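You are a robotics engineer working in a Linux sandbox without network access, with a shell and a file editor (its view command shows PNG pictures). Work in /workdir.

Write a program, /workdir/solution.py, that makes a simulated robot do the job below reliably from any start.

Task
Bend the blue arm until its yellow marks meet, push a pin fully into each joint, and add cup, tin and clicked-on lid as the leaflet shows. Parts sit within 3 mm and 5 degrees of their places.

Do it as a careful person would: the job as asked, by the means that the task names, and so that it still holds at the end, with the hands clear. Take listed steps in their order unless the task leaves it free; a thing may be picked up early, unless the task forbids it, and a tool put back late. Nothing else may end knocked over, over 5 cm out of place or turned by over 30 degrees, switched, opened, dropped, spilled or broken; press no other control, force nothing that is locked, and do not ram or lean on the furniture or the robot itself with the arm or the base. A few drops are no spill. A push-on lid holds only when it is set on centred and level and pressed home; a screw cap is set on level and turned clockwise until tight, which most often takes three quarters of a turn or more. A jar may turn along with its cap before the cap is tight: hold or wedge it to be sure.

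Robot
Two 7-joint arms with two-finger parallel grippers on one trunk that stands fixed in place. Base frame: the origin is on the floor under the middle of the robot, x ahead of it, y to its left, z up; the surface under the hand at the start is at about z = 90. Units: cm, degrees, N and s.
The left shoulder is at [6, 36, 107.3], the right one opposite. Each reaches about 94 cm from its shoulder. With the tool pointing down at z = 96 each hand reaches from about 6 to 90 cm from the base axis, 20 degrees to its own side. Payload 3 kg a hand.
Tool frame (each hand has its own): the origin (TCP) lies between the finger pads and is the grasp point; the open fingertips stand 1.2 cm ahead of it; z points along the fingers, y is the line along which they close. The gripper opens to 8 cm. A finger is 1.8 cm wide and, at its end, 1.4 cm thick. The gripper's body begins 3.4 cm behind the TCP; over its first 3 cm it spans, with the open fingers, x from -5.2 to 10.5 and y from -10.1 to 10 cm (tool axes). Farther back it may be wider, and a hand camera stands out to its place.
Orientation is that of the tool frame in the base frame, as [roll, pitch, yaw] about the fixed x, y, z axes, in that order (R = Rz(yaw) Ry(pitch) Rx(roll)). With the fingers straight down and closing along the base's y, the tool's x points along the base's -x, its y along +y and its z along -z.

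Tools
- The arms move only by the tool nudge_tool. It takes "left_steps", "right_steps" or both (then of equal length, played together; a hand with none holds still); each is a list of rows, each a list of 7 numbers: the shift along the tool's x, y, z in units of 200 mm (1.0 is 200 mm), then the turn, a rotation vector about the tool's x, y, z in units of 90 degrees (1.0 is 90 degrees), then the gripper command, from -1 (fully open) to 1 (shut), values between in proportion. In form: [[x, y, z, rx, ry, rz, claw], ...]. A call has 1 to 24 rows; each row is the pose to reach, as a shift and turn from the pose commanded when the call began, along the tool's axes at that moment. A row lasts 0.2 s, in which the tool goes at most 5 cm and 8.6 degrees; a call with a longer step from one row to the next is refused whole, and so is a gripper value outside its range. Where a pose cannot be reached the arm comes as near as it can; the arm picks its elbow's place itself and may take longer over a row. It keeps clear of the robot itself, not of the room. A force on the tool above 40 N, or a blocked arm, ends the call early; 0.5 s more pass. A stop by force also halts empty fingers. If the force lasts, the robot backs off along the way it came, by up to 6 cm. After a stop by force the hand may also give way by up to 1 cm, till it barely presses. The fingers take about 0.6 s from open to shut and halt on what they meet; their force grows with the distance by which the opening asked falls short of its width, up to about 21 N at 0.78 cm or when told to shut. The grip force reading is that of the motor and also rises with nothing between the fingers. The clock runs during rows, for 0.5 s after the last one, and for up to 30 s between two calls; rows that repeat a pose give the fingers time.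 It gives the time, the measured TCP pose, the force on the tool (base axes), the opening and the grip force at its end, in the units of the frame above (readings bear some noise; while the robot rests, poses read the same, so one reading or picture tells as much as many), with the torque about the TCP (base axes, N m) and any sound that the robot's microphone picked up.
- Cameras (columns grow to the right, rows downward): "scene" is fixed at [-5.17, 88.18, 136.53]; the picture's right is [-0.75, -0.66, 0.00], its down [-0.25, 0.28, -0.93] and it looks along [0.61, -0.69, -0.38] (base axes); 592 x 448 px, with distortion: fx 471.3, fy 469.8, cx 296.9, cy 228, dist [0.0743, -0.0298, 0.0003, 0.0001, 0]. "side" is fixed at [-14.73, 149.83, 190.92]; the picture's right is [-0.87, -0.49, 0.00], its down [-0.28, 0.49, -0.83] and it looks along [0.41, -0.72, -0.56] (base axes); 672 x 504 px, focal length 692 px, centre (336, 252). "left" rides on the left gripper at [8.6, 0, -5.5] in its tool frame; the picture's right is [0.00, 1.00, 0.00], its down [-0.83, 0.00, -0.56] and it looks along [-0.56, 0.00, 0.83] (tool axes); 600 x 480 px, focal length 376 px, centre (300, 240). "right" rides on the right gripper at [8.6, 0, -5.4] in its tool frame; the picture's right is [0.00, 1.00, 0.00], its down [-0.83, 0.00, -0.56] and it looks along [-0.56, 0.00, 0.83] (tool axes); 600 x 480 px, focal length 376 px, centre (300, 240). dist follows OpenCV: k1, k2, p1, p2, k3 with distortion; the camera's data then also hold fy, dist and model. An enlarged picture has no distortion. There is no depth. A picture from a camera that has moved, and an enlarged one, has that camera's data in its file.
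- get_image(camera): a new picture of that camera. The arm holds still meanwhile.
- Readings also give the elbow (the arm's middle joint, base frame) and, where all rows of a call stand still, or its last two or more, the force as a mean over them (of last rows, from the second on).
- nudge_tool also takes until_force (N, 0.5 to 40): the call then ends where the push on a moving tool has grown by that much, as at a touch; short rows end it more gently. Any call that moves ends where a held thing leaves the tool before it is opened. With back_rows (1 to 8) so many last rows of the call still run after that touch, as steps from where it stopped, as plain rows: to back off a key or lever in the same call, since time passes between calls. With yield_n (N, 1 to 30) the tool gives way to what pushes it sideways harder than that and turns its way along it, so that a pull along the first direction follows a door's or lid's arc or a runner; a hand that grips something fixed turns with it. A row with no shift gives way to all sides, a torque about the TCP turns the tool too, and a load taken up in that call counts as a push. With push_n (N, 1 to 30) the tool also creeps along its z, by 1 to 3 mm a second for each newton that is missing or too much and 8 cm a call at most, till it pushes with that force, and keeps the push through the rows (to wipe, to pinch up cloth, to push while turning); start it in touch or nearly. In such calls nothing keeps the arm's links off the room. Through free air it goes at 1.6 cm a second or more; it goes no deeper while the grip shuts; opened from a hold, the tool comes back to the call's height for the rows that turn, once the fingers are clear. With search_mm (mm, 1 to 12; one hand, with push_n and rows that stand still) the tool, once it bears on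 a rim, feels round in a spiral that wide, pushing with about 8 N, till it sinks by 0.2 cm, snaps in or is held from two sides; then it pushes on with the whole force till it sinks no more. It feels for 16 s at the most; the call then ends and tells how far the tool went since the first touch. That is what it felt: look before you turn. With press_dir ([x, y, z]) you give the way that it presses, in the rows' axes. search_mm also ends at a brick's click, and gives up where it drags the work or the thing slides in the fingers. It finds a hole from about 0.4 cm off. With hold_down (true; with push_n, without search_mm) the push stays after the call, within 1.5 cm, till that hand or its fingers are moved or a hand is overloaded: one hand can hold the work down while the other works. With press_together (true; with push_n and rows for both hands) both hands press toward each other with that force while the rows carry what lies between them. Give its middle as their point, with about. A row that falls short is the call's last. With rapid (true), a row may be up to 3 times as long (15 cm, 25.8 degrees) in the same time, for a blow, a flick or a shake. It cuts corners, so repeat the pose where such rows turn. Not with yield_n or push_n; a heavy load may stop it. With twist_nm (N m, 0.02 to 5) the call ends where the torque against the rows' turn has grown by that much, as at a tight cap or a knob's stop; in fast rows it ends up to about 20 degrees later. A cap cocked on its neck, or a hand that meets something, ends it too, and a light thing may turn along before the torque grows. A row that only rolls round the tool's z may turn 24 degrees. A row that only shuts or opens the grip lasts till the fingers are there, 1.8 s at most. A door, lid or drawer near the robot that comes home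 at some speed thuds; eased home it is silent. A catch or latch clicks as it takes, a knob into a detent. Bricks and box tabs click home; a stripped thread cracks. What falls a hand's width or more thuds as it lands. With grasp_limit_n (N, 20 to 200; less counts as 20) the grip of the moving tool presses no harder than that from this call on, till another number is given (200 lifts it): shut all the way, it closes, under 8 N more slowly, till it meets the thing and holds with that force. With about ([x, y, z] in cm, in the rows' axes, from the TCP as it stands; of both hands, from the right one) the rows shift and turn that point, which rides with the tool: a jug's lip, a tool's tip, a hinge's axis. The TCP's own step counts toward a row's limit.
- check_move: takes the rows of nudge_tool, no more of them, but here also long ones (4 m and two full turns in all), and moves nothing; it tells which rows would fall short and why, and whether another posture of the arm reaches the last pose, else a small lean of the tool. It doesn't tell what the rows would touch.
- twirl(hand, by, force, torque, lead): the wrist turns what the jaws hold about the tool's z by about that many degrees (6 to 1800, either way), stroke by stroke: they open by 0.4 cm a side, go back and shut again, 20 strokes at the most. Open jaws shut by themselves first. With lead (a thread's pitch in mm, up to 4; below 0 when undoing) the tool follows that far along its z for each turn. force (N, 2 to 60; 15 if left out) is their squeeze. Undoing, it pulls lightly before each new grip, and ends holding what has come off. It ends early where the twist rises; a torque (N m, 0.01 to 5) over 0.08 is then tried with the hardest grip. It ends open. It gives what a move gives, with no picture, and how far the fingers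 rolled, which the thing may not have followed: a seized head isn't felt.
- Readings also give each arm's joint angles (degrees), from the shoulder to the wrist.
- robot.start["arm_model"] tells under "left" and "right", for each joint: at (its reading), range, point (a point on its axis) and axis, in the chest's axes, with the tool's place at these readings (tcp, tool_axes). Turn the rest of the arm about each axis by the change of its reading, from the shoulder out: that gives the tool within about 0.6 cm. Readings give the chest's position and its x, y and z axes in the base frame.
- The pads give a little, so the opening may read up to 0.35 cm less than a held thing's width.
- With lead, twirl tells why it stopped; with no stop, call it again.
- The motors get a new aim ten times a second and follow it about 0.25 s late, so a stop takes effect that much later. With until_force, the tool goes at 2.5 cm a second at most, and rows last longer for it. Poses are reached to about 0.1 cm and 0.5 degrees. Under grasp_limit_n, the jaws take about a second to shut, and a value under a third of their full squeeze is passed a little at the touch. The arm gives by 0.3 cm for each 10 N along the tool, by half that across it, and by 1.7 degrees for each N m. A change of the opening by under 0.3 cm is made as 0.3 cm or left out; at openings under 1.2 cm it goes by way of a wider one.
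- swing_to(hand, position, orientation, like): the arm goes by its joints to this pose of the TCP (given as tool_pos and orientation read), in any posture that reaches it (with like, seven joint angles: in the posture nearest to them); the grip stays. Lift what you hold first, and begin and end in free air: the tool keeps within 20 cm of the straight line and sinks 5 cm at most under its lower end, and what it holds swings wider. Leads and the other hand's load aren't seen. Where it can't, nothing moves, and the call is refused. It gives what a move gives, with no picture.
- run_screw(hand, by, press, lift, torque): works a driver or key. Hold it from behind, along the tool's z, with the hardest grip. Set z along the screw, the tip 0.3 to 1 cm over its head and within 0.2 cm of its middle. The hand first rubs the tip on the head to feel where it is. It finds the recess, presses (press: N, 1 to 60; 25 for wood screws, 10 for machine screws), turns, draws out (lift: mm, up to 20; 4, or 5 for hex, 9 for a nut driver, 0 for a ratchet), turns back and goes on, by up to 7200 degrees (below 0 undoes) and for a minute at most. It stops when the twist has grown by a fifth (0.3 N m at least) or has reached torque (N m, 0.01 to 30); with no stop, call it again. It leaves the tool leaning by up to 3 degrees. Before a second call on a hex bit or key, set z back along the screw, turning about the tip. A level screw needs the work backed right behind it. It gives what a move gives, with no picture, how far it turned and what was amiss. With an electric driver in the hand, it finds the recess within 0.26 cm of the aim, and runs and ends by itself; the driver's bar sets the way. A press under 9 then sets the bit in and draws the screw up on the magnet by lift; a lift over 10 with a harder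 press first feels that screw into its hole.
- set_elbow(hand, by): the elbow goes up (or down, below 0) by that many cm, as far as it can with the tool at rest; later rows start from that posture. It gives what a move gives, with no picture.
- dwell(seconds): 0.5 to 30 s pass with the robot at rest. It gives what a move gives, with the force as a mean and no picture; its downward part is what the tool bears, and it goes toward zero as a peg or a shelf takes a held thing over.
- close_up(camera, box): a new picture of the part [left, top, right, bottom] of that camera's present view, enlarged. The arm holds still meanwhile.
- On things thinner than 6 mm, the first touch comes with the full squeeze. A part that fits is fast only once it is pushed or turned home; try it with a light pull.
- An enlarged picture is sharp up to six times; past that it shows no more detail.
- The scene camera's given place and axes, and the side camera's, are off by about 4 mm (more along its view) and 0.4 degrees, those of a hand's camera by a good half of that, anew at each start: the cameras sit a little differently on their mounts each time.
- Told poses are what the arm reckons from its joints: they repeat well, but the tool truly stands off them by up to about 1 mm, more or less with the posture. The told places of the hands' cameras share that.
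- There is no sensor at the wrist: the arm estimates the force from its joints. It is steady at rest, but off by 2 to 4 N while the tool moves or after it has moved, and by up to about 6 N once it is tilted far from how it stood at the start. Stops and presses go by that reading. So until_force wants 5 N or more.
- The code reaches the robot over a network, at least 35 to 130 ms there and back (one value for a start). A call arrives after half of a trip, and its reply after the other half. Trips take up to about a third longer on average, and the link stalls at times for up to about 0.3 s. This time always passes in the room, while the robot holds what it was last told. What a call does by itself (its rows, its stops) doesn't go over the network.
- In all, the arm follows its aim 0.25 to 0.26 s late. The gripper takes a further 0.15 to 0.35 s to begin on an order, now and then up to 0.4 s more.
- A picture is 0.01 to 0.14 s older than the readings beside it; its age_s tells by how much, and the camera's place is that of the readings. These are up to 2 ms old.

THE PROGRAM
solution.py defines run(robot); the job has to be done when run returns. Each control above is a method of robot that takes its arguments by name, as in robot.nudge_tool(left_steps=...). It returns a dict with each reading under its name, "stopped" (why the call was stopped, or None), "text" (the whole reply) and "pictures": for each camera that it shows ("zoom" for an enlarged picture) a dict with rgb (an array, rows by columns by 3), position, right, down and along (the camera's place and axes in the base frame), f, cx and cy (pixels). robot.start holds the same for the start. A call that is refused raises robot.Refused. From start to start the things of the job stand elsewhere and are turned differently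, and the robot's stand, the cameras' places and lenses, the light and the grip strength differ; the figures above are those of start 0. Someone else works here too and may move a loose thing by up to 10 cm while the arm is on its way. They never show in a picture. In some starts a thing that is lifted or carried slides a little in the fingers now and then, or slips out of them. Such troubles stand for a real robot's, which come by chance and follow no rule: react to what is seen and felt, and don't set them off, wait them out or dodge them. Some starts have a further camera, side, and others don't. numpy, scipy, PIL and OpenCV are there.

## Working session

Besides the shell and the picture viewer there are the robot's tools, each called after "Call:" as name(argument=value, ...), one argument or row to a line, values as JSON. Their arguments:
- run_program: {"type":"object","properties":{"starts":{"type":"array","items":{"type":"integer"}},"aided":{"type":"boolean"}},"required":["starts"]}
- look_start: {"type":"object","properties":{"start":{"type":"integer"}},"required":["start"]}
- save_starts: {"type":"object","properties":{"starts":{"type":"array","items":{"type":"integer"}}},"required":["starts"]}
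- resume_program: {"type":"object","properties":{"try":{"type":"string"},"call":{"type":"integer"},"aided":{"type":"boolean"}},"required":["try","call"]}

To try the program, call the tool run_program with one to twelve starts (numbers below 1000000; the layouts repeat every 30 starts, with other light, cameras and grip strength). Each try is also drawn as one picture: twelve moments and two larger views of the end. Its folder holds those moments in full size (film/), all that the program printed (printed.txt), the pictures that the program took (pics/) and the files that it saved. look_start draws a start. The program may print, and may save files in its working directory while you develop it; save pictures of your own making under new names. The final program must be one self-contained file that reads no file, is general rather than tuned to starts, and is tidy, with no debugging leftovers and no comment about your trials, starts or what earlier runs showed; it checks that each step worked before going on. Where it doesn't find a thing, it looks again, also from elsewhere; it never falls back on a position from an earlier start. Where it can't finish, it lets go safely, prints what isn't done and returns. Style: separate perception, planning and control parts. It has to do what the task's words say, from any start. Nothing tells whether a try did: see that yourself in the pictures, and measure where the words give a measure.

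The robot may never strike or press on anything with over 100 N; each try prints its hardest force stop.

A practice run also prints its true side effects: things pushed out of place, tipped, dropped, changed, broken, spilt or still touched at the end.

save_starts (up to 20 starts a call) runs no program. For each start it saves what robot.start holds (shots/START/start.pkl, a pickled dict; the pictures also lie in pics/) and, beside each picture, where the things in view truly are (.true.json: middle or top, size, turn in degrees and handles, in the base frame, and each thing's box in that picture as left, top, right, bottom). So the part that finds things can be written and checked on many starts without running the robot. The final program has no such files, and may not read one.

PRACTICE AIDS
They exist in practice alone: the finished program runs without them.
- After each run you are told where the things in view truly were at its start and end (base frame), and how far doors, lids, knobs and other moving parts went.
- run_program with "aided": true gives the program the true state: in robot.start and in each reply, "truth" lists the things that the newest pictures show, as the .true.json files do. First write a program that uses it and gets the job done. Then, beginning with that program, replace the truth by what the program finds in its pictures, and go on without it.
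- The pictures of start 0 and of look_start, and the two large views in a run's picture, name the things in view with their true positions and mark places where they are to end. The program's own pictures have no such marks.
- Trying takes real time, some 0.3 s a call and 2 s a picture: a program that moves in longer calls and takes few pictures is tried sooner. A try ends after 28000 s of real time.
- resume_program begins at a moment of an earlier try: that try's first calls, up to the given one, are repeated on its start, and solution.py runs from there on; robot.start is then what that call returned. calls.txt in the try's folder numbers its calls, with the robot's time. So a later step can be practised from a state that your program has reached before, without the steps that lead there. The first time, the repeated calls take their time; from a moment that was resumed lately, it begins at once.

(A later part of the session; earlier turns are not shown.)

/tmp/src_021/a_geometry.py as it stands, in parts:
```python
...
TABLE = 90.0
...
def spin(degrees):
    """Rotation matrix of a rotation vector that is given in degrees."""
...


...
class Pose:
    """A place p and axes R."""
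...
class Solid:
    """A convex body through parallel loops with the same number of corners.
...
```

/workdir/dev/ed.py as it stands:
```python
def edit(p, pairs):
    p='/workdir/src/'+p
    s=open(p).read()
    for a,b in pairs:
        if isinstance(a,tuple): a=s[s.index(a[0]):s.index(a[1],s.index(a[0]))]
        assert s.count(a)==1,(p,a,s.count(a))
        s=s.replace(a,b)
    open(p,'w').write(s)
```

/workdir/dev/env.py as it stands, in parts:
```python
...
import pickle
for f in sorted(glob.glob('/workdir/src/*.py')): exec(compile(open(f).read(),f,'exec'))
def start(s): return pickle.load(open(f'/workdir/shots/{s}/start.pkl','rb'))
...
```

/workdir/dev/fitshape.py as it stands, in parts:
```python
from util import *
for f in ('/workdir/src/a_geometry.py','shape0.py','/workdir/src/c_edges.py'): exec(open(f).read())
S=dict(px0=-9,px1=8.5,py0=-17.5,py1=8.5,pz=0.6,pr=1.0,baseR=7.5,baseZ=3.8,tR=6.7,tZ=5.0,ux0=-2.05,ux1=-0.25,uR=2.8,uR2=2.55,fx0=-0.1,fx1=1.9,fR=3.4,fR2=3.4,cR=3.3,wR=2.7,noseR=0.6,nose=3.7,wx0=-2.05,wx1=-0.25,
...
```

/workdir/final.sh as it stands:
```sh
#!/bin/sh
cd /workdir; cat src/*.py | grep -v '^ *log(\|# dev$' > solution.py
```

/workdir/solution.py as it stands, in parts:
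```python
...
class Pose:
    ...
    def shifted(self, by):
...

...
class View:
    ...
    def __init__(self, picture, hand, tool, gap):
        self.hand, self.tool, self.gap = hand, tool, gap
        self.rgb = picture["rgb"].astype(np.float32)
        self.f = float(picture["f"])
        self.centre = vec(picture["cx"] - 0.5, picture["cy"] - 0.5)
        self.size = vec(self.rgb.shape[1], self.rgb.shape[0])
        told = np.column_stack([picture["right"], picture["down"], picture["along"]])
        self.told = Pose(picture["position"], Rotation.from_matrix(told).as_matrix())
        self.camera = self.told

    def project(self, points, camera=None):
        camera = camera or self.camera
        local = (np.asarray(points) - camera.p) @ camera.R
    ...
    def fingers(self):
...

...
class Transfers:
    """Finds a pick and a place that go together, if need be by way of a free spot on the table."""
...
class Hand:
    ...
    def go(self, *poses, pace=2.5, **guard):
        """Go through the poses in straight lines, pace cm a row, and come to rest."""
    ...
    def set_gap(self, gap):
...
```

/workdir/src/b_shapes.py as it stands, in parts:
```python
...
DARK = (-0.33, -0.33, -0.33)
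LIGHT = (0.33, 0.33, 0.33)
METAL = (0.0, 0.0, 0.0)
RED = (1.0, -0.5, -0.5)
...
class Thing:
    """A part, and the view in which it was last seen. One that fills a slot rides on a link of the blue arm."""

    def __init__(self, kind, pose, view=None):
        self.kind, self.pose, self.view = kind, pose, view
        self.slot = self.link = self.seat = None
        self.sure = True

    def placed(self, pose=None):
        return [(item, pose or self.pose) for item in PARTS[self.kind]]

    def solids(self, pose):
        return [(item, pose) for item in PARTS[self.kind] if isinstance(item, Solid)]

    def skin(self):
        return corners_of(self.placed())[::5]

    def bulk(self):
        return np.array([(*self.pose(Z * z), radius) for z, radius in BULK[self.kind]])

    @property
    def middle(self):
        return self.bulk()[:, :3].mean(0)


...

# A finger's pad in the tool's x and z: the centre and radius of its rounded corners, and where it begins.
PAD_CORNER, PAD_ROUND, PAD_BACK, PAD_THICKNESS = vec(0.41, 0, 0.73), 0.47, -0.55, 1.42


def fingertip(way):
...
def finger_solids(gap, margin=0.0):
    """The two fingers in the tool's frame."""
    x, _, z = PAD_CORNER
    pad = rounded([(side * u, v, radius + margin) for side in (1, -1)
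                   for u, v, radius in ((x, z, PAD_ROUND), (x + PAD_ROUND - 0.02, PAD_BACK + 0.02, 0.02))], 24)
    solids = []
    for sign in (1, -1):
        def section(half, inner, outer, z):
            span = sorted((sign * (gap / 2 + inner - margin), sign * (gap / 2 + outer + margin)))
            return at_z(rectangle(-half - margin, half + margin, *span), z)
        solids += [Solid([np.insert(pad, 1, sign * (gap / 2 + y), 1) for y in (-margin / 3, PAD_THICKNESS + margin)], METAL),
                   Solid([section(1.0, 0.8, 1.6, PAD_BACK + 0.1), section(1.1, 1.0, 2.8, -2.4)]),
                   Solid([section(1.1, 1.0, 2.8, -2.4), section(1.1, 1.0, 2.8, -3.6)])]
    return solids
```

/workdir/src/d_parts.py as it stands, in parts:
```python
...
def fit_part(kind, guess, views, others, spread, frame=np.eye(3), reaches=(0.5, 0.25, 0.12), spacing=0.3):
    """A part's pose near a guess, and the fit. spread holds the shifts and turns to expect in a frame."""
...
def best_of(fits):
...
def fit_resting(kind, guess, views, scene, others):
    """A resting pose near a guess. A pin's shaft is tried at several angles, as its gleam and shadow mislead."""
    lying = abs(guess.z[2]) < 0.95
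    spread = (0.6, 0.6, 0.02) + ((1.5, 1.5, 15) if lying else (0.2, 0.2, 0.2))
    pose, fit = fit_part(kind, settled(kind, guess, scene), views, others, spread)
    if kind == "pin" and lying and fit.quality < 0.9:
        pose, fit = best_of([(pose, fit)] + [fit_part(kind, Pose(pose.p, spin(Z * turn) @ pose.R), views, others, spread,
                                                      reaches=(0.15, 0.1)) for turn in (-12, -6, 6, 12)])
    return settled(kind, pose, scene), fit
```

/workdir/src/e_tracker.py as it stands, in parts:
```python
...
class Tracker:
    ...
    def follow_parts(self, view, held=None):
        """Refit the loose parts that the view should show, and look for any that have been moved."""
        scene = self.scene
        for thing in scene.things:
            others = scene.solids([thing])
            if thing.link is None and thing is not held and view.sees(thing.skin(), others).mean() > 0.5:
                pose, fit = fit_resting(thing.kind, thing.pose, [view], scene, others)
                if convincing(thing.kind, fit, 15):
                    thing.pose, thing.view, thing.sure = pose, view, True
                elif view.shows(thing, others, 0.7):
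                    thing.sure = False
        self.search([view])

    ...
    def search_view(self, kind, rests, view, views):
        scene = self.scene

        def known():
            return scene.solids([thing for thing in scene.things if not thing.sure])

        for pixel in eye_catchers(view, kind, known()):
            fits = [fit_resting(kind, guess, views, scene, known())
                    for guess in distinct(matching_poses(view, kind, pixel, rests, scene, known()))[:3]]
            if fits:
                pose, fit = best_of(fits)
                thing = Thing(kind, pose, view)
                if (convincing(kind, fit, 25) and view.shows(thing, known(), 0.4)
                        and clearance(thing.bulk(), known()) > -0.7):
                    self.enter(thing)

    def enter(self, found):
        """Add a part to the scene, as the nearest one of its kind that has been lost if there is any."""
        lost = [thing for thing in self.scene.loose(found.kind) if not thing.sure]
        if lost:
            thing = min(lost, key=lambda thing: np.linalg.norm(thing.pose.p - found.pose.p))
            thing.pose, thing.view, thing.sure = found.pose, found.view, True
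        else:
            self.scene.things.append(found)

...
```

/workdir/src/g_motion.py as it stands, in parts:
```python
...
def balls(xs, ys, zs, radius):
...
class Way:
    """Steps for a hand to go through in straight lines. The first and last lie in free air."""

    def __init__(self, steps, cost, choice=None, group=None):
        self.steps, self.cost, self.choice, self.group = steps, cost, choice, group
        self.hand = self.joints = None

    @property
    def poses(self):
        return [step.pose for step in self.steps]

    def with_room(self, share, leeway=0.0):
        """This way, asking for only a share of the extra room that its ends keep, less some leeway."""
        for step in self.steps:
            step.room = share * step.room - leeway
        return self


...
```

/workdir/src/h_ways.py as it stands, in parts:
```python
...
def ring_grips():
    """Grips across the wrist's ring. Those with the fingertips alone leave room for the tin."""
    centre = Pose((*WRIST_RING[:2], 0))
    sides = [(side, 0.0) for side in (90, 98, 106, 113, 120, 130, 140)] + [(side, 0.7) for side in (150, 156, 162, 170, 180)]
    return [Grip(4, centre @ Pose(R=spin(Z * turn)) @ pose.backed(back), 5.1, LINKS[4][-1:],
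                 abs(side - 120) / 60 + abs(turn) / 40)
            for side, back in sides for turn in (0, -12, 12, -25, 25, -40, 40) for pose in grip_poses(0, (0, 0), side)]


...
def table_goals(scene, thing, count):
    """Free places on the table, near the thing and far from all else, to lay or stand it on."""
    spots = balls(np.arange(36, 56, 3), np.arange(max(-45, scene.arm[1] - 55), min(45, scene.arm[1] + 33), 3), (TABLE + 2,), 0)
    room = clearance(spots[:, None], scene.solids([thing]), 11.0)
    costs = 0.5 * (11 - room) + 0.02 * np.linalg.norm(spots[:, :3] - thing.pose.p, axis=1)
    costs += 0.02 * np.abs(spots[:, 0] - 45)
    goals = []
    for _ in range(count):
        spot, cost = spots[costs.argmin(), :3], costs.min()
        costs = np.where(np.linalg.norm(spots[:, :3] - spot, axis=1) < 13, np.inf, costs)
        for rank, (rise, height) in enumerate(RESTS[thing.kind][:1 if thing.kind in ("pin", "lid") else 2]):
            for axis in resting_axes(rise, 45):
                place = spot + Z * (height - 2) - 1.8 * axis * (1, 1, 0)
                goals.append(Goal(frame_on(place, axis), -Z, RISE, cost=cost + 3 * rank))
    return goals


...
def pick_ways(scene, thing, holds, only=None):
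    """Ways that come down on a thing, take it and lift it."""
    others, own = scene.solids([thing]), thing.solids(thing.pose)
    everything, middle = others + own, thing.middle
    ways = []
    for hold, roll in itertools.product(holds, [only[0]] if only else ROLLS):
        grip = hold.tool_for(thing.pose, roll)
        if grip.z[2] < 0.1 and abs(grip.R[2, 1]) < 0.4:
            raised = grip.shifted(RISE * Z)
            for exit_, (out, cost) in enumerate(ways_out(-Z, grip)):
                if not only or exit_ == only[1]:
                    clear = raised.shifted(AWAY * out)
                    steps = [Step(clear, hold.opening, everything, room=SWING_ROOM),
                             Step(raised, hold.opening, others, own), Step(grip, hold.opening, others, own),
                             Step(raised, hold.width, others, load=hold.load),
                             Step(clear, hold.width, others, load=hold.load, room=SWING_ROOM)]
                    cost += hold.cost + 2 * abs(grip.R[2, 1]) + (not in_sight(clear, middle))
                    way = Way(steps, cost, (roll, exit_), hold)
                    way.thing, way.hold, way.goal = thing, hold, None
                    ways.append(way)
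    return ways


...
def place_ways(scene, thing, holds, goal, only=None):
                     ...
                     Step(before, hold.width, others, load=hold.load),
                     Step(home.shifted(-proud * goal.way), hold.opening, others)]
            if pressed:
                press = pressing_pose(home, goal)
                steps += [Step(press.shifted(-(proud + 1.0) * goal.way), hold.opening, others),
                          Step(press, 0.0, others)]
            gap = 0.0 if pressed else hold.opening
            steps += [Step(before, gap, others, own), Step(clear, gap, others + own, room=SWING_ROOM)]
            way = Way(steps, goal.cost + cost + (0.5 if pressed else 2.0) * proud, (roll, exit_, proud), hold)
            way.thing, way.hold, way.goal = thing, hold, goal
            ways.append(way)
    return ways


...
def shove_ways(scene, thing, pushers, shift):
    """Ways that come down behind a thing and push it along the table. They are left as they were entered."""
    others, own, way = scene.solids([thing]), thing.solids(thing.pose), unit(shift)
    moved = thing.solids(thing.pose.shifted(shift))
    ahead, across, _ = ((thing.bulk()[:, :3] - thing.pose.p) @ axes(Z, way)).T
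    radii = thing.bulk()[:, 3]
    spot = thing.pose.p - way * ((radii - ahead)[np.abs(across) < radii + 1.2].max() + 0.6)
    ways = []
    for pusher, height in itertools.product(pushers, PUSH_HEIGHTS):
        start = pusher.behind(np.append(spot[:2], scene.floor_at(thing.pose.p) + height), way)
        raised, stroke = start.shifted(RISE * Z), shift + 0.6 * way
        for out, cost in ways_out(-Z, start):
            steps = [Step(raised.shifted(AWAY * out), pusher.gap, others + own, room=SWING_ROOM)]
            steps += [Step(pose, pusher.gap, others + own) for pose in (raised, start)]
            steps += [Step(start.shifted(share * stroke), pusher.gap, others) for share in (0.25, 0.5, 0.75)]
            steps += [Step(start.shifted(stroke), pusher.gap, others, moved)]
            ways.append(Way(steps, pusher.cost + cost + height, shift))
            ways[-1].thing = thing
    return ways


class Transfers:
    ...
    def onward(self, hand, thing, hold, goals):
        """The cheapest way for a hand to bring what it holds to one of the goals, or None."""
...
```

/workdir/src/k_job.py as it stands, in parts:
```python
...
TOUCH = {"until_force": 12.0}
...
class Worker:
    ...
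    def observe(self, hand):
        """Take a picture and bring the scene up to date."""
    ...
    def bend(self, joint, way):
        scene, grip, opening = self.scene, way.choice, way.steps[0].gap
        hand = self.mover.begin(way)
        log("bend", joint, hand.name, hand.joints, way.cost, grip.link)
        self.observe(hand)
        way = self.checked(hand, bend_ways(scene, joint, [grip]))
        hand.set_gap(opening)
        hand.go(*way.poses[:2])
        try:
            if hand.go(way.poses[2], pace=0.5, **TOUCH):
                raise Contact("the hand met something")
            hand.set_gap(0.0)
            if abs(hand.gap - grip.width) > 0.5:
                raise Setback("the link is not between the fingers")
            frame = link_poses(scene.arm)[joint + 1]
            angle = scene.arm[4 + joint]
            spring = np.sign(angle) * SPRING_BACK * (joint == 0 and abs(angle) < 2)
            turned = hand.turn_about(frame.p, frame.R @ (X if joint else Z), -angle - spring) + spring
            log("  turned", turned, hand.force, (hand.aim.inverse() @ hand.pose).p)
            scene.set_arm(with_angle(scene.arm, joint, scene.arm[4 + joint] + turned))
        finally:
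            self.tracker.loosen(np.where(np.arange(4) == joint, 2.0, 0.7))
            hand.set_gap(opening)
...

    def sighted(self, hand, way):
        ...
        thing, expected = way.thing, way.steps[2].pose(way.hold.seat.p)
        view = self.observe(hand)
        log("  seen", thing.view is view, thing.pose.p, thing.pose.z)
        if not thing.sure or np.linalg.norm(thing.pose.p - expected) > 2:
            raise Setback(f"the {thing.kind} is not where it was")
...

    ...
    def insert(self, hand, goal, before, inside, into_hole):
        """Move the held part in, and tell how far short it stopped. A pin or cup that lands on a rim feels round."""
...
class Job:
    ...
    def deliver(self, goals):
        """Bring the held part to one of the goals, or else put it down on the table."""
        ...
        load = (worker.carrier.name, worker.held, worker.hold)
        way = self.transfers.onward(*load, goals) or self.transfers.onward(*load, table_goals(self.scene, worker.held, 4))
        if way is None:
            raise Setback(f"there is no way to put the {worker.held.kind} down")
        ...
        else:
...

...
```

```bash
cd /workdir; cp -r src dev/src_backup_1030; cd dev; python3 - <<'EOF'
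from ed import edit
edit('b_shapes.py', [
 ('LIGHT = (0.33, 0.33, 0.33)\n', ''),
 ('''        solids += [Solid([np.insert(pad, 1, sign * (gap / 2 + y), 1) for y in (-margin / 3, PAD_THICKNESS + margin)], METAL),
                   Solid(''', '''        faces = [np.insert(pad, 1, sign * (gap / 2 + y), 1) for y in (-margin / 3, PAD_THICKNESS + margin)]
        solids += [Solid(faces, METAL),
                   Solid('''),
 ('''"""A part, and the view in which it was last seen. One that fills a slot rides on a link of the blue arm."""

    def __init__(self, kind, pose, view=None):
        self.kind, self.pose, self.view = kind, pose, view''',
  '''"""A part. One that fills a slot rides on a link of the blue arm."""

    def __init__(self, kind, pose):
        self.kind, self.pose = kind, pose'''),
 ('''Y))


# A finger's pad''', '''Y))
# A finger's pad'''),
])
edit('d_parts.py', [
 ('''        pose, fit = best_of([(pose, fit)] + [fit_part(kind, Pose(pose.p, spin(Z * turn) @ pose.R), views, others, spread,
                                                      reaches=(0.15, 0.1)) for turn in (-12, -6, 6, 12)])
''', '''        turned = [Pose(pose.p, spin(Z * turn) @ pose.R) for turn in (-12, -6, 6, 12)]
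        pose, fit = best_of([(pose, fit)] + [fit_part(kind, other, views, others, spread, reaches=(0.15, 0.1))
                                             for other in turned])
'''),
])
edit('e_tracker.py', [
 ('thing.pose, thing.view, thing.sure = pose, view, True', 'thing.pose, thing.sure = pose, True'),
 ('thing = Thing(kind, pose, view)', 'thing = Thing(kind, pose)'),
 ('thing.pose, thing.view, thing.sure = found.pose, found.view, True', 'thing.pose, thing.sure = found.pose, True'),
])
edit('c_edges.py', [
 ('''        self.camera = self.told

''', '''        self.camera = self.told
        self.shows_arm = False

'''),
])
edit('g_motion.py', [
 ('''    """Steps for a hand to go through in straight lines. The first and last lie in free air."""

    def __init__(self, steps, cost, choice=None, group=None):
        self.steps, self.cost, self.choice, self.group = steps, cost, choice, group
        self.hand = self.joints = None
''', '''    """Steps for a hand to go through in straight lines. The first and last lie in free air."""

    def __init__(self, steps, cost, choice=None, group=None, thing=None, hold=None, goal=None):
        self.steps, self.cost, self.choice, self.group = steps, cost, choice, group
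        self.thing, self.hold, self.goal = thing, hold, goal
        self.hand = self.joints = None
'''),
])
edit('h_ways.py', [
 ('''    sides = [(side, 0.0) for side in (90, 98, 106, 113, 120, 130, 140)] + [(side, 0.7) for side in (150, 156, 162, 170, 180)]
''', '''    sides = [(side, 0.0) for side in (90, 98, 106, 113, 120, 130, 140)]
    sides += [(side, 0.7) for side in (150, 156, 162, 170, 180)]
'''),
 ('''    spots = balls(np.arange(36, 56, 3), np.arange(max(-45, scene.arm[1] - 55), min(45, scene.arm[1] + 33), 3), (TABLE + 2,), 0)
''', '''    across = np.arange(max(-45, scene.arm[1] - 55), min(45, scene.arm[1] + 33), 3)
    spots = balls(np.arange(36, 56, 3), across, (TABLE + 2,), 0)
'''),
 ('''                    way = Way(steps, cost, (roll, exit_), hold)
                    way.thing, way.hold, way.goal = thing, hold, None
                    ways.append(way)
''', '''                    ways.append(Way(steps, cost, (roll, exit_), hold, thing, hold))
'''),
 ('''            way = Way(steps, goal.cost + cost + (0.5 if pressed else 2.0) * proud, (roll, exit_, proud), hold)
            way.thing, way.hold, way.goal = thing, hold, goal
            ways.append(way)
''', '''            cost += goal.cost + (0.5 if pressed else 2.0) * proud
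            ways.append(Way(steps, cost, (roll, exit_, proud), hold, thing, hold, goal))
'''),
 ('''            ways.append(Way(steps, pusher.cost + cost + height, shift))
            ways[-1].thing = thing
''', '''            ways.append(Way(steps, pusher.cost + cost + height, shift, thing=thing))
'''),
])
edit('k_job.py', [
 ('''        view = self.observe(hand)
        log("  seen", thing.view is view, thing.pose.p, thing.pose.z)
''', '''        self.observe(hand)
        log("  seen", thing.sure, thing.pose.p, thing.pose.z)
'''),
 ('''        way = self.transfers.onward(*load, goals) or self.transfers.onward(*load, table_goals(self.scene, worker.held, 4))
''', '''        way = (self.transfers.onward(*load, goals)
               or self.transfers.onward(*load, table_goals(self.scene, worker.held, 4)))
'''),
])
EOF
cd ..; grep -n "def finish" -B16 -A16 src/k_job.py; grep -n "def feel_load" -B3 -A12 src/k_job.py; for f in src/*.py; do echo "== $f"; head -3 $f | cat -A | cut -c1-60; echo ...; tail -3 $f | cat -A | cut -c1-60; done
```

```text
453-            self.survey(self.attempts[step])
454-
455-    def run(self):
456-        while self.undone() and self.attempts[self.undone()[0]] < ATTEMPTS:
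457-            step = self.undone()[0]
458-            try:
459-                self.take_up(step)
460-            except Setback as setback:
461-                print(f"{step.capitalize()}: {setback}.")
462-                log("SETBACK", setback)
463-                if isinstance(setback, Contact) and self.scene.arm is not None:
464-                    self.jolted = True
465-                    self.tracker.loosen((0.7, 2.0, 2.0, 2.0))
466-            self.attempts[step] += 1
467-        self.finish()
468-
469:    def finish(self):
470-        """Put down what is held, take the hands away and tell what is not done."""
471-        for _ in range(3):
472-            with contextlib.suppress(Setback):
473-                if self.worker.held:
474-                    self.deliver([])
475-                for name in HANDS:
476-                    self.mover.park(name, UNKNOWN if self.scene.arm is None else self.scene.solids())
477-                break
478-        print("Not done: " + ", ".join(self.undone()) + "." if self.undone() else "Done.")
479-
480-
481-def run(robot):
482-    Job(robot).run()
183-        hand.go(*poses[2::-1], pace=1.0)
184-        self.inspect_spot(thing.middle)
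185-
186:    def feel_load(self):
187-        """Make sure that the part is still held."""
188-        thing = self.held
189-        thing.pose = self.carrier.pose @ self.hold.seat
190-        if not self.hold.fits(self.carrier.gap):
191-            self.held = None
192-            self.scene.lose(thing, settled(thing.kind, thing.pose, self.scene))
193-            raise Setback(f"the {thing.kind} slipped out of the fingers")
194-
195-    def inspect_load(self):
196-        """Measure how the held part sits between the fingers."""
197-        hand, thing = self.carrier, self.held
198-        self.feel_load()
== src/a_geometry.py
"""Pose the blue training arm, pin its joints, and add tin, 
$
Parts of this file: geometry, shapes, perception, planning, 
...
$
def drum(z0, z1, radius, tint=None, creases=False, centre=(0
    return lathe(((z0, radius), (z1, radius)), tint, creases
== src/b_shapes.py
$
# ----------------------------------------------------------
# Shapes of the parts and of the robot's hand$
...
                   Solid([section(1.0, 0.8, 1.6, PAD_BACK + 
                   Solid([section(1.1, 1.0, 2.8, -2.4), sect
    return solids$
== src/c_edges.py
$
# ----------------------------------------------------------
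# Perception: pictures, and fitting shapes to the edges in t
...
             for e, off in zip(edges, misfits(values))]$
    return Fit(values, np.linalg.inv(normal), edges, agree)$
$
== src/d_find.py
$
$
# ----------------------------------------------------------
...
    printed = np.nansum(np.abs(seen) - 0.35, (0, 1)) / np.ma
    middle = np.where(alike > 0.6 * alike.max(), np.convolve
    return frame.shifted(frame.R[:, 1] * across[middle]) if 
== src/d_parts.py
$
$
# ----------------------------------------------------------
...
        pose, fit = best_of([(pose, fit)] + [fit_part(kind, 
                                             for other in tu
    return settled(kind, pose, scene), fit$
== src/e_tracker.py
$
$
# ----------------------------------------------------------
...
        pose, fit = next(pair for pair in fits if pair[1].co
        self.last=fit  # dev$
        return pose if fit.quality > TRUSTED and fit.count >
== src/f_kinematics.py
$
# ----------------------------------------------------------
# Planning: the robot's kinematics$
...
            change *= np.minimum(1, 25 / np.maximum(np.abs(c
            q = np.clip(q + change, self.low + 1, self.high 
$
== src/g_motion.py
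$
$
# ----------------------------------------------------------
...
        if strays < 13 and sinks < 3:$
            return [b]$
        return self.hops(hand, a, (a + b) / 2) + self.hops(h
== src/g_move_looks.py
$
$
# ----------------------------------------------------------
...
                step = Step(camera @ CAMERA.inverse(), 8.0, 
                ways.append(Way([step], tilt / 8 + abs(roll)
    return ways$
== src/h_ways.py
$
$
# ----------------------------------------------------------
...
            ways.append(way)$
        hemmed_in = clearance(thing.bulk(), self.scene.solid
        return ways[0] if ways and hemmed_in else None$
== src/j_control.py
$
$
# ----------------------------------------------------------
...
        self.park(OTHER[way.hand], first.obstacles)$
        self.swing(way.hand, way.joints, first)$
        return self.hands[way.hand]$
== src/k_job.py
$
$
# ----------------------------------------------------------
...
$
def run(robot):$
    Job(robot).run()$
```

```bash
cd /workdir/dev; python3 - <<'EOF'
from ed import edit
import glob
edit('k_job.py', [
 ('''    def feel_load(self):
''', '''    def let_go(self):
        """Lower the held part until it rests on something, and open the fingers."""
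        hand, start = self.carrier, self.carrier.aim
        hand.go(start.shifted((TABLE - start.p[2]) * Z), pace=0.4, **TOUCH)
        hand.set_gap(self.hold.opening)
        self.held = None
        hand.go(start, pace=1.0)

    def feel_load(self):
'''),
 ('''        for _ in range(3):
            with contextlib.suppress(Setback):
                if self.worker.held:
                    self.deliver([])
''', '''        for attempt in range(4):
            with contextlib.suppress(Setback):
                if self.worker.held and attempt < 2:
                    self.deliver([])
                if self.worker.held:
                    self.worker.let_go()
'''),
])
for i,f in enumerate(sorted(glob.glob('/workdir/src/*.py'))):
    s=open(f).read().strip('\n')+'\n'
    open(f,'w').write(s if i==0 else '\n\n'+s)
EOF
cd ..; sh final.sh; python3 -m pyflakes solution.py 2>&1 | head; python3 -m pycodestyle --max-line-length=120 solution.py 2>&1 | head -20; awk 'length>120' solution.py | wc -l; python3 -c "import solution"; grep -n "log(\|# dev\|truth\|\.last\b" solution.py | grep -v "np.log"; ls runs | tail -12; grep -n "" runs/030_start30/calls.txt | sed -n '1,5p'; grep -n "pick\|held" runs/030_start30/log.txt | head -30
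```

```text
python3.13: No module named pyflakes
python3.13: No module named pycodestyle
0
029_start40
029_start41
030_start30
030_start31
030_start33
030_start35
030_start36
030_start37
031_start37
032_start37
033_start37
034_start37
1:1 1.5 s nudge_tool
2:2 2.7 s nudge_tool
3:3 4.5 s swing_to
4:4 6.8 s swing_to
5:5 8.8 s nudge_tool
38:pick pin [49.22 -5.82 90.80] right [32 -6 3 139 6 32 -16] 2.94 [-0.97 -0.00 0.26] 1.60 (0 0)
47:  held 1.00 64 ([0.09 -0.01 0.80] [-0.97 0.00 0.25]) true ([-1.59 0.07 1.21] -49.00 90 model mid [-1.70 -0.00 1.19])
50:  held 1.00 67 ([0.11 0.04 0.83] [-0.97 0.00 0.25]) true ([-1.58 0.03 1.24] 61.00 0 model mid [-1.65 -0.01 1.26])
53:  held 1.00 77 ([0.10 0.04 0.82] [-0.99 0.00 0.17]) true ([-1.51 -0.00 1.24] 61.00 1 model mid [-1.63 0.04 1.28])
60:  held 1.00 63 ([0.12 0.02 0.84] [-0.96 0.00 0.27]) true ([-1.54 0.04 1.33] 61.00 7 model mid [-1.68 0.05 1.11])
63:  held 1.00 73 ([0.12 0.00 0.84] [-0.98 -0.01 0.21]) true ([-1.54 0.00 1.25] 61.00 0 model mid [-1.61 0.03 1.33])
71:pick pin [48.99 53.97 90.80] left [-46 -11 23 139 5 51 -72] 1.23 [1.00 0.00 0.00] 1.60 (0 0)
80:  held 0.92 99 ([0.04 0.06 0.69] [1.00 0.01 -0.07]) true ([1.72 0.06 0.69] 44.00 90 model mid [1.80 0.00 0.63])
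83:  held 0.93 100 ([0.03 0.01 0.68] [1.00 -0.00 0.01]) true ([1.79 0.02 0.48] -90.00 88 model mid [1.84 0.07 0.56])
86:  held 0.99 96 ([0.02 0.04 0.67] [1.00 0.00 0.04]) true ([1.84 0.06 0.57] -91.00 91 model mid [1.83 0.00 0.70])
94:pick pin [64.16 45.66 90.80] left [-5 10 -3 115 0 56 -11] 1.25 [-0.00 -1.00 -0.00] 5.40 (0 0)
103:  held 0.97 124 ([-0.07 1.88 0.79] [-0.01 -1.00 -0.01]) true ([0.05 -0.03 0.62] 178.00 90 model mid [0.00 0.00 0.63])
106:  held 0.98 128 ([0.05 1.86 0.63] [-0.01 -1.00 0.01]) true ([0.04 -0.03 0.59] -46.00 90 model mid [-0.09 0.08 0.78])
109:  held 0.98 128 ([0.11 1.85 0.63] [-0.01 -1.00 0.01]) true ([0.14 0.05 0.58] -46.00 90 model mid [0.04 0.06 0.64])
113:pick pin [34.88 13.04 90.80] right [24 9 36 118 -6 55 22] 0.57 [-1.00 -0.00 -0.00] 1.60 (0 0)
122:  held 1.00 80 ([-0.01 0.01 0.61] [-1.00 -0.00 -0.01]) true ([-1.77 -0.01 0.54] -46.00 90 model mid [-1.80 -0.00 0.63])
125:  held 1.00 79 ([0.01 -0.00 0.64] [-1.00 -0.00 -0.01]) true ([-1.79 -0.06 0.62] -90.00 90 model mid [-1.81 -0.00 0.59])
128:  held 1.00 80 ([-0.02 0.02 0.60] [-1.00 -0.00 -0.01]) true ([-1.79 0.02 0.58] -90.00 90 model mid [-1.79 -0.01 0.62])
144:pick pin [62.93 33.10 90.80] left [-3 13 2 108 8 72 28] 2.21 [0.00 1.00 0.00] 5.40 (15 0)
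153:  held 0.94 123 ([-0.06 -1.90 0.73] [0.02 1.00 0.03]) true ([0.06 -0.03 0.70] -155.00 90 model mid [0.00 0.00 0.63])
156:  held 0.93 124 ([-0.07 -1.89 0.66] [0.02 1.00 0.03]) true ([0.16 -0.01 0.62] -179.00 91 model mid [-0.02 -0.10 0.78])
159:  held 0.94 126 ([-0.06 -1.87 0.68] [0.02 1.00 0.03]) true ([0.13 -0.07 0.66] -179.00 91 model mid [-0.03 -0.09 0.71])
163:pick pin [35.83 0.99 90.80] left [26 4 31 121 -19 82 -28] 1.31 [0.87 0.00 0.50] 1.60 (0 0)
172:  held 1.00 113 ([-0.15 0.06 0.80] [0.88 0.01 0.48]) true ([1.40 -0.02 1.70] 180.00 90 model mid [1.40 -0.00 1.66])
175:  held 0.98 112 ([-0.07 0.07 0.83] [0.88 0.01 0.47]) true ([1.41 0.04 1.60] 91.00 89 model mid [1.43 0.08 1.66])
178:  held 0.90 103 ([-0.10 0.04 0.83] [0.89 0.01 0.45]) true ([1.44 -0.00 1.64] 90.00 88 model mid [1.53 0.08 1.68])
188:pick tin [46.75 -14.37 90.00] right [10 -14 17 136 5 58 24] 0.27 [-0.00 -0.00 -1.00] 4.00 (180 0)
197:  held 0.90 376 ([-0.07 -0.01 6.04] [-0.01 0.00 -1.00]) true ([0.05 -0.03 2.42] -75.00 0 model mid [0.00 0.00 2.45])
200:  held 0.91 382 ([-0.01 -0.01 6.03] [-0.01 -0.01 -1.00]) true ([0.08 -0.02 2.39] -31.00 1 model mid [-0.09 0.00 2.54])
203:  held 0.91 385 ([-0.04 -0.05 6.03] [-0.01 0.00 -1.00]) true ([0.06 -0.03 2.45] -31.00 1 model mid [-0.04 -0.03 2.53])
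```

```bash
cd /workdir; sh final.sh; cat >> solution.py <<'EOF'


ATTEMPTS = 3
Transfers.onward = lambda *a: None
EOF
```

```text
(no output)
```

Call:
run_program(
  starts=[30],
)

```text
start 30: the program ran to its end; ended at 218 s after 99 calls; force stops 0; side effects: none; picture: runs/035_start30/film.png
truly, at the start (base frame, cm): red locking pin middle [48.0, 55.5, 90.8], turned 44.0 degrees; red locking pin middle [64.1, 44.1, 90.8], turned 178.0 degrees; red locking pin middle [59.4, 33.7, 90.8], turned 0.0 degrees; red locking pin middle [50.5, -4.6, 90.8], turned -49.0 degrees; small shaker tin middle [46.9, -13.7, 93.5], turned -75.0 degrees; small orange cup middle [44.6, -31.4, 92.6], turned 42.0 degrees; small shaker lid middle [55.5, -18.7, 91.7], turned 108.0 degrees; blue wrist middle [70.9, -5.6, 105.1], turned to 45.0 degrees (shut -45.0, open 75.0); blue forearm middle [69.1, 2.4, 108.7], turned to -60.0 degrees (shut -90.0, open 15.0); pin holder middle [55.0, 41.0, 92.0], turned -90.0 degrees; blue upper arm middle [60.6, 12.4, 105.8], turned to 30.0 degrees (shut -30.0, open 45.0); blue turret middle [59.0, 18.8, 96.9], turned to 30.0 degrees (shut -45.0, open 60.0); leaflet middle [79.7, 41.4, 103.3], turned -98.0 degrees
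truly, at the end (base frame, cm): red locking pin middle [48.2, 55.6, 90.8], turned 44.0 degrees; red locking pin middle [64.1, 44.1, 90.8], turned 178.0 degrees; red locking pin middle [59.4, 33.7, 90.8], turned 0.0 degrees; red locking pin middle [40.1, -4.1, 90.8], turned 133.0 degrees; small shaker tin middle [46.9, -13.7, 93.5], turned -75.0 degrees; small orange cup middle [44.6, -31.4, 92.6], turned 42.0 degrees; small shaker lid middle [55.5, -18.7, 91.7], turned 108.0 degrees; pin holder middle [55.0, 41.0, 92.0], turned -90.0 degrees
truly, parts that move: blue wrist turns from -45 (shut) to 75 (open) degrees: 45 at the start, 0 to 45.1 on the way, 0 at the end; blue forearm turns from -90 (shut) to 15 (open) degrees: -60 at the start, -60 to -0 on the way, -0.2 at the end; blue upper arm turns from -30 (shut) to 45 (open) degrees: 30 at the start, -0.1 to 30.3 on the way, -0 at the end; blue turret turns from -45 (shut) to 60 (open) degrees: 30 at the start, 0.2 to 30.3 on the way, 0.4 at the end
Turret pin: the pin is not where it was.
Turret pin: there is no way to put the pin down.
Turret pin: there is no way to put the pin down.
Not done: turret pin, shoulder pin, elbow pin, wrist pin, tin, lid, cup.
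```

```bash
cd /workdir; sh final.sh; tail -8 solution.py; md5sum solution.py
```

```text
                for name in HANDS:
                    self.mover.park(name, UNKNOWN if self.scene.arm is None else self.scene.solids())
                break
        print("Not done: " + ", ".join(self.undone()) + "." if self.undone() else "Done.")


def run(robot):
    Job(robot).run()
2421e950e76dfd28abd30645a7fb1feb  solution.py
```

Call:
run_program(
  starts=[12,13,14,15,16,17],
)

```text
start 12: the program ran to its end; ended at 688 s after 354 calls; force stops 0; side effects: none; picture: runs/036_start12/film.png
truly, at the start (base frame, cm): red locking pin middle [53.2, 43.5, 90.8], turned 158.0 degrees; red locking pin middle [57.6, 35.9, 90.8], turned -58.0 degrees; red locking pin middle [47.0, 9.9, 90.8], turned 170.0 degrees; red locking pin middle [56.3, 30.7, 90.8], turned 14.0 degrees; small shaker tin middle [56.7, -17.1, 93.5], turned 24.0 degrees; small orange cup middle [64.7, -14.7, 92.6], turned 96.0 degrees; small shaker lid middle [43.5, -30.4, 91.7], turned 7.0 degrees; blue wrist middle [70.9, -10.6, 105.1], turned to 45.0 degrees (shut -45.0, open 75.0); blue forearm middle [69.1, -2.6, 108.7], turned to -60.0 degrees (shut -90.0, open 15.0); blue upper arm middle [60.6, 7.4, 105.8], turned to 30.0 degrees (shut -30.0, open 45.0); blue turret middle [59.0, 13.8, 96.9], turned to 30.0 degrees (shut -45.0, open 60.0); pin holder middle [45.4, 30.6, 92.0], turned -56.0 degrees
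truly, at the end (base frame, cm): red locking pin middle [55.6, 18.2, 94.1], turned 10.0 degrees; red locking pin middle [57.1, 13.8, 102.4], turned -92.0 degrees; red locking pin middle [57.1, -0.4, 106.9], turned -91.0 degrees; red locking pin middle [57.1, 8.3, 118.2], turned -90.0 degrees; small shaker tin middle [57.2, -7.0, 105.0], turned 32.0 degrees; small orange cup middle [52.7, 0.1, 93.4], turned -10.0 degrees; small shaker lid middle [57.2, -7.0, 109.4], turned -56.0 degrees
truly, parts that move: blue wrist turns from -45 (shut) to 75 (open) degrees: 45 at the start, -0.1 to 45 on the way, 0.2 at the end; blue forearm turns from -90 (shut) to 15 (open) degrees: -60 at the start, -60 to 4.6 on the way, -0.1 at the end; blue upper arm turns from -30 (shut) to 45 (open) degrees: 30 at the start, -0.1 to 30.1 on the way, 0 at the end; blue turret turns from -45 (shut) to 60 (open) degrees: 30 at the start, -0.4 to 30 on the way, -0.2 at the end
Done.

start 13: the program ran to its end; ended at 725 s after 385 calls; force stops 0; side effects: none; picture: runs/036_start13/film.png
truly, at the start (base frame, cm): red locking pin middle [49.3, 40.3, 90.8], turned 68.0 degrees; red locking pin middle [29.0, 26.1, 90.8], turned 73.0 degrees; red locking pin middle [63.3, 24.1, 90.8], turned -135.0 degrees; red locking pin middle [59.0, 34.8, 90.8], turned -14.0 degrees; small shaker tin middle [51.4, -24.1, 93.5], turned 176.0 degrees; small orange cup middle [55.0, -35.8, 92.6], turned 128.0 degrees; small shaker lid middle [65.8, -22.4, 91.7], turned 55.0 degrees; blue wrist middle [70.9, -15.6, 105.1], turned to 45.0 degrees (shut -45.0, open 75.0); blue forearm middle [69.1, -7.6, 108.7], turned to -60.0 degrees (shut -90.0, open 15.0); blue upper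 arm middle [60.6, 2.4, 105.8], turned to 30.0 degrees (shut -30.0, open 45.0); pin holder middle [43.2, 25.8, 92.0], turned -113.0 degrees; blue turret middle [59.0, 8.8, 96.9], turned to 30.0 degrees (shut -45.0, open 60.0); leaflet middle [84.2, 26.3, 103.3], turned -73.0 degrees
truly, at the end (base frame, cm): red locking pin middle [57.2, -5.3, 106.8], turned 93.0 degrees; red locking pin middle [57.1, 8.8, 102.3], turned -90.0 degrees; red locking pin middle [55.6, 13.2, 94.1], turned 11.0 degrees; red locking pin middle [57.2, 3.3, 118.2], turned -90.0 degrees; small shaker tin middle [57.4, -12.0, 104.9], turned -155.0 degrees; small orange cup middle [52.8, -5.1, 93.4], turned 83.0 degrees; small shaker lid middle [57.4, -12.0, 109.3], turned 57.0 degrees
truly, parts that move: blue wrist turns from -45 (shut) to 75 (open) degrees: 45 at the start, -0.3 to 45 on the way, 0.4 at the end; blue forearm turns from -90 (shut) to 15 (open) degrees: -60 at the start, -60 to 4.5 on the way, 0.3 at the end; blue upper arm turns from -30 (shut) to 45 (open) degrees: 30 at the start, -0 to 30 on the way, 0 at the end; blue turret turns from -45 (shut) to 60 (open) degrees: 30 at the start, -0.5 to 30 on the way, 0.6 at the end
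Survey: the blue arm was not found.
Shoulder pin: the swings were refused.
Wrist pin: the pin is not where it was.
Done.

start 14: the program ran to its end; ended at 1577 s after 863 calls; force stops 0; side effects: arm pin elbow on the floor; picture: runs/036_start14/film.png
truly, at the start (base frame, cm): red locking pin middle [41.0, 10.8, 90.8], turned 128.0 degrees; red locking pin middle [41.6, 4.4, 90.8], turned -120.0 degrees; red locking pin middle [48.6, 32.5, 90.8], turned -167.0 degrees; red locking pin middle [71.5, -7.6, 90.8], turned -140.0 degrees; small shaker tin middle [50.3, -47.5, 93.5], turned 75.0 degrees; small orange cup middle [47.6, -30.0, 92.6], turned 158.0 degrees; small shaker lid middle [41.8, -38.3, 91.7], turned -115.0 degrees; blue wrist middle [70.9, -20.6, 105.1], turned to 45.0 degrees (shut -45.0, open 75.0); blue forearm middle [69.1, -12.6, 108.7], turned to -60.0 degrees (shut -90.0, open 15.0); blue upper arm middle [60.6, -2.6, 105.8], turned to 30.0 degrees (shut -30.0, open 45.0); blue turret middle [59.0, 3.8, 96.9], turned to 30.0 degrees (shut -45.0, open 60.0); pin holder middle [55.0, 26.0, 92.0], turned -90.0 degrees; leaflet middle [87.9, 22.4, 103.3], turned -93.0 degrees
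truly, at the end (base frame, cm): red locking pin middle [57.2, 3.8, 102.4], turned -96.0 degrees; red locking pin middle [55.6, 8.2, 94.1], turned 48.0 degrees; red locking pin middle [1.1, -62.0, 0.8], turned -29.0 degrees; red locking pin middle [57.3, -1.6, 118.3], turned -88.0 degrees; small shaker tin middle [50.3, -47.5, 93.5], turned 75.0 degrees; small orange cup middle [47.6, -30.0, 92.6], turned 158.0 degrees; small shaker lid middle [41.8, -38.3, 91.7], turned -115.0 degrees
truly, parts that move: blue wrist turns from -45 (shut) to 75 (open) degrees: 45 at the start, 0.1 to 45 on the way, 0.1 at the end; blue forearm turns from -90 (shut) to 15 (open) degrees: -60 at the start, -60 to 0.3 on the way, -0 at the end; blue upper arm turns from -30 (shut) to 45 (open) degrees: 30 at the start, -0.4 to 30 on the way, -0.1 at the end; blue turret turns from -45 (shut) to 60 (open) degrees: 30 at the start, -0.2 to 30.1 on the way, 1 at the end
Wrist pin: no pin is to be seen.
Wrist pin: no pin is to be seen.
Wrist pin: no pin is to be seen.
Wrist pin: no pin is to be seen.
Wrist pin: no pin is to be seen.
Wrist pin: no pin is to be seen.
Wrist pin: no pin is to be seen.
Wrist pin: no pin is to be seen.
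Wrist pin: no pin is to be seen.
Wrist pin: the pin is not where it was.
Wrist pin: the pin is not where it was.
Wrist pin: no pin is to be seen.
Wrist pin: no pin is to be seen.
Wrist pin: no pin is to be seen.
Wrist pin: no pin is to be seen.
Wrist pin: no pin is to be seen.
Wrist pin: no pin is to be seen.
Wrist pin: no pin is to be seen.
Wrist pin: no pin is to be seen.
Wrist pin: the pin is not where it was.
Not done: wrist pin, tin, lid, cup.

start 15: the program ran to its end; ended at 822 s after 424 calls; force stops 0; side effects: none; picture: runs/036_start15/film.png
truly, at the start (base frame, cm): red locking pin middle [71.7, 24.4, 90.8], turned -173.0 degrees; red locking pin middle [40.2, 34.3, 90.8], turned 22.0 degrees; red locking pin middle [47.9, 37.0, 90.8], turned 10.0 degrees; red locking pin middle [39.3, 11.4, 90.8], turned -120.0 degrees; small shaker tin middle [56.8, -15.8, 93.5], turned 58.0 degrees; small orange cup middle [57.3, -24.8, 92.6], turned 54.0 degrees; small shaker lid middle [43.0, -17.4, 91.7], turned 171.0 degrees; blue wrist middle [70.9, -5.6, 105.1], turned to 45.0 degrees (shut -45.0, open 75.0); blue forearm middle [69.1, 2.4, 108.7], turned to -60.0 degrees (shut -90.0, open 15.0); blue upper arm middle [60.6, 12.4, 105.8], turned to 30.0 degrees (shut -30.0, open 45.0); blue turret middle [59.0, 18.8, 96.9], turned to 30.0 degrees (shut -45.0, open 60.0); pin holder middle [55.0, 41.0, 92.0], turned -90.0 degrees; leaflet middle [87.0, 38.3, 103.3], turned -87.0 degrees
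truly, at the end (base frame, cm): red locking pin middle [57.4, 4.7, 106.8], turned -87.0 degrees; red locking pin middle [57.1, 18.8, 102.4], turned -90.0 degrees; red locking pin middle [57.2, 13.3, 118.2], turned -89.0 degrees; red locking pin middle [55.6, 23.2, 94.1], turned 57.0 degrees; small shaker tin middle [57.5, -2.0, 104.8], turned 64.0 degrees; small orange cup middle [52.7, 5.1, 93.4], turned 84.0 degrees; small shaker lid middle [57.5, -2.1, 109.2], turned 178.0 degrees; pin holder middle [55.0, 41.0, 92.0], turned -90.0 degrees
truly, parts that move: blue wrist turns from -45 (shut) to 75 (open) degrees: 45 at the start, -0.5 to 45 on the way, 0.4 at the end; blue forearm turns from -90 (shut) to 15 (open) degrees: -60 at the start, -60 to 4.4 on the way, 0.4 at the end; blue upper arm turns from -30 (shut) to 45 (open) degrees: 30 at the start, -0.1 to 30.3 on the way, 0.1 at the end; blue turret turns from -45 (shut) to 60 (open) degrees: 30 at the start, -0.6 to 30.3 on the way, 0.9 at the end
Elbow pin: the pin is not where it was.
Done.

start 16: the program ran to its end; ended at 695 s after 353 calls; force stops 0; side effects: none; picture: runs/036_start16/film.png
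truly, at the start (base frame, cm): red locking pin middle [46.9, 24.7, 90.8], turned 7.0 degrees; red locking pin middle [57.3, 51.9, 90.8], turned -90.0 degrees; red locking pin middle [68.1, 28.9, 90.8], turned 17.0 degrees; red locking pin middle [46.6, 32.6, 90.8], turned 108.0 degrees; small shaker tin middle [50.7, -29.7, 93.5], turned -134.0 degrees; small orange cup middle [66.2, -20.5, 92.6], turned 86.0 degrees; small shaker lid middle [61.6, -29.9, 91.7], turned -11.0 degrees; blue upper arm middle [65.6, 7.4, 105.8], turned to 30.0 degrees (shut -30.0, open 45.0); blue turret middle [64.0, 13.8, 96.9], turned to 30.0 degrees (shut -45.0, open 60.0); pin holder middle [60.0, 36.0, 92.0], turned -90.0 degrees; blue wrist middle [75.9, -10.6, 105.1], turned to 45.0 degrees (shut -45.0, open 75.0); blue forearm middle [74.1, -2.6, 108.7], turned to -60.0 degrees (shut -90.0, open 15.0)
truly, at the end (base frame, cm): red locking pin middle [60.6, 18.2, 94.1], turned 55.0 degrees; red locking pin middle [62.1, 8.2, 118.2], turned 83.0 degrees; red locking pin middle [62.1, -0.3, 106.8], turned -89.0 degrees; red locking pin middle [62.1, 13.8, 102.4], turned -90.0 degrees; small shaker tin middle [62.1, -7.1, 104.9], turned -86.0 degrees; small orange cup middle [57.8, 0.1, 93.4], turned 11.0 degrees; small shaker lid middle [62.1, -7.1, 109.2], turned 20.0 degrees
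truly, parts that move: blue upper arm turns from -30 (shut) to 45 (open) degrees: 30 at the start, -0.4 to 30.2 on the way, 0.3 at the end; blue turret turns from -45 (shut) to 60 (open) degrees: 30 at the start, -0.7 to 30.3 on the way, -0.2 at the end; blue wrist turns from -45 (shut) to 75 (open) degrees: 45 at the start, -0.9 to 45.1 on the way, -0.2 at the end; blue forearm turns from -90 (shut) to 15 (open) degrees: -60 at the start, -60 to 4.6 on the way, 0.2 at the end
Turret pin: a swing was stopped: stopped (left hand): the held thing left the tool; the commanded pose is now the measured one.
Turret pin: the pin slipped out of the fingers.
Done.

start 17: the program ran to its end; ended at 764 s after 382 calls; force stops 0; side effects: none; picture: runs/036_start17/film.png
truly, at the start (base frame, cm): red locking pin middle [42.3, 7.1, 90.8], turned -140.0 degrees; red locking pin middle [66.3, 12.4, 90.8], turned 5.0 degrees; red locking pin middle [65.2, 18.9, 90.8], turned -80.0 degrees; red locking pin middle [43.4, -2.4, 90.8], turned -159.0 degrees; small shaker tin middle [64.1, -50.8, 93.5], turned 128.0 degrees; small orange cup middle [57.9, -32.9, 92.6], turned -5.0 degrees; small shaker lid middle [38.5, -32.7, 91.7], turned -55.0 degrees; blue upper arm middle [60.6, -7.6, 105.8], turned to 30.0 degrees (shut -30.0, open 45.0); blue turret middle [59.0, -1.2, 96.9], turned to 30.0 degrees (shut -45.0, open 60.0); blue forearm middle [69.1, -17.6, 108.7], turned to -60.0 degrees (shut -90.0, open 15.0); pin holder middle [55.0, 21.0, 92.0], turned -90.0 degrees; blue wrist middle [70.9, -25.6, 105.1], turned to 45.0 degrees (shut -45.0, open 75.0); leaflet middle [83.3, 26.9, 103.3], turned -92.0 degrees
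truly, at the end (base frame, cm): red locking pin middle [55.6, 3.2, 94.1], turned 56.0 degrees; red locking pin middle [57.1, -15.4, 106.9], turned -88.0 degrees; red locking pin middle [57.1, -6.6, 118.2], turned -90.0 degrees; red locking pin middle [57.1, -1.2, 102.3], turned -91.0 degrees; small shaker tin middle [57.2, -22.0, 105.0], turned -161.0 degrees; small orange cup middle [52.7, -15.0, 93.4], turned -66.0 degrees; small shaker lid middle [57.2, -22.0, 109.4], turned -132.0 degrees
truly, parts that move: blue upper arm turns from -30 (shut) to 45 (open) degrees: 30 at the start, -0.2 to 30.1 on the way, -0.1 at the end; blue turret turns from -45 (shut) to 60 (open) degrees: 30 at the start, -0.1 to 30.2 on the way, -0.1 at the end; blue forearm turns from -90 (shut) to 15 (open) degrees: -60 at the start, -60 to 4.8 on the way, -0.1 at the end; blue wrist turns from -45 (shut) to 75 (open) degrees: 45 at the start, 0 to 45 on the way, 0.3 at the end
Done.
```

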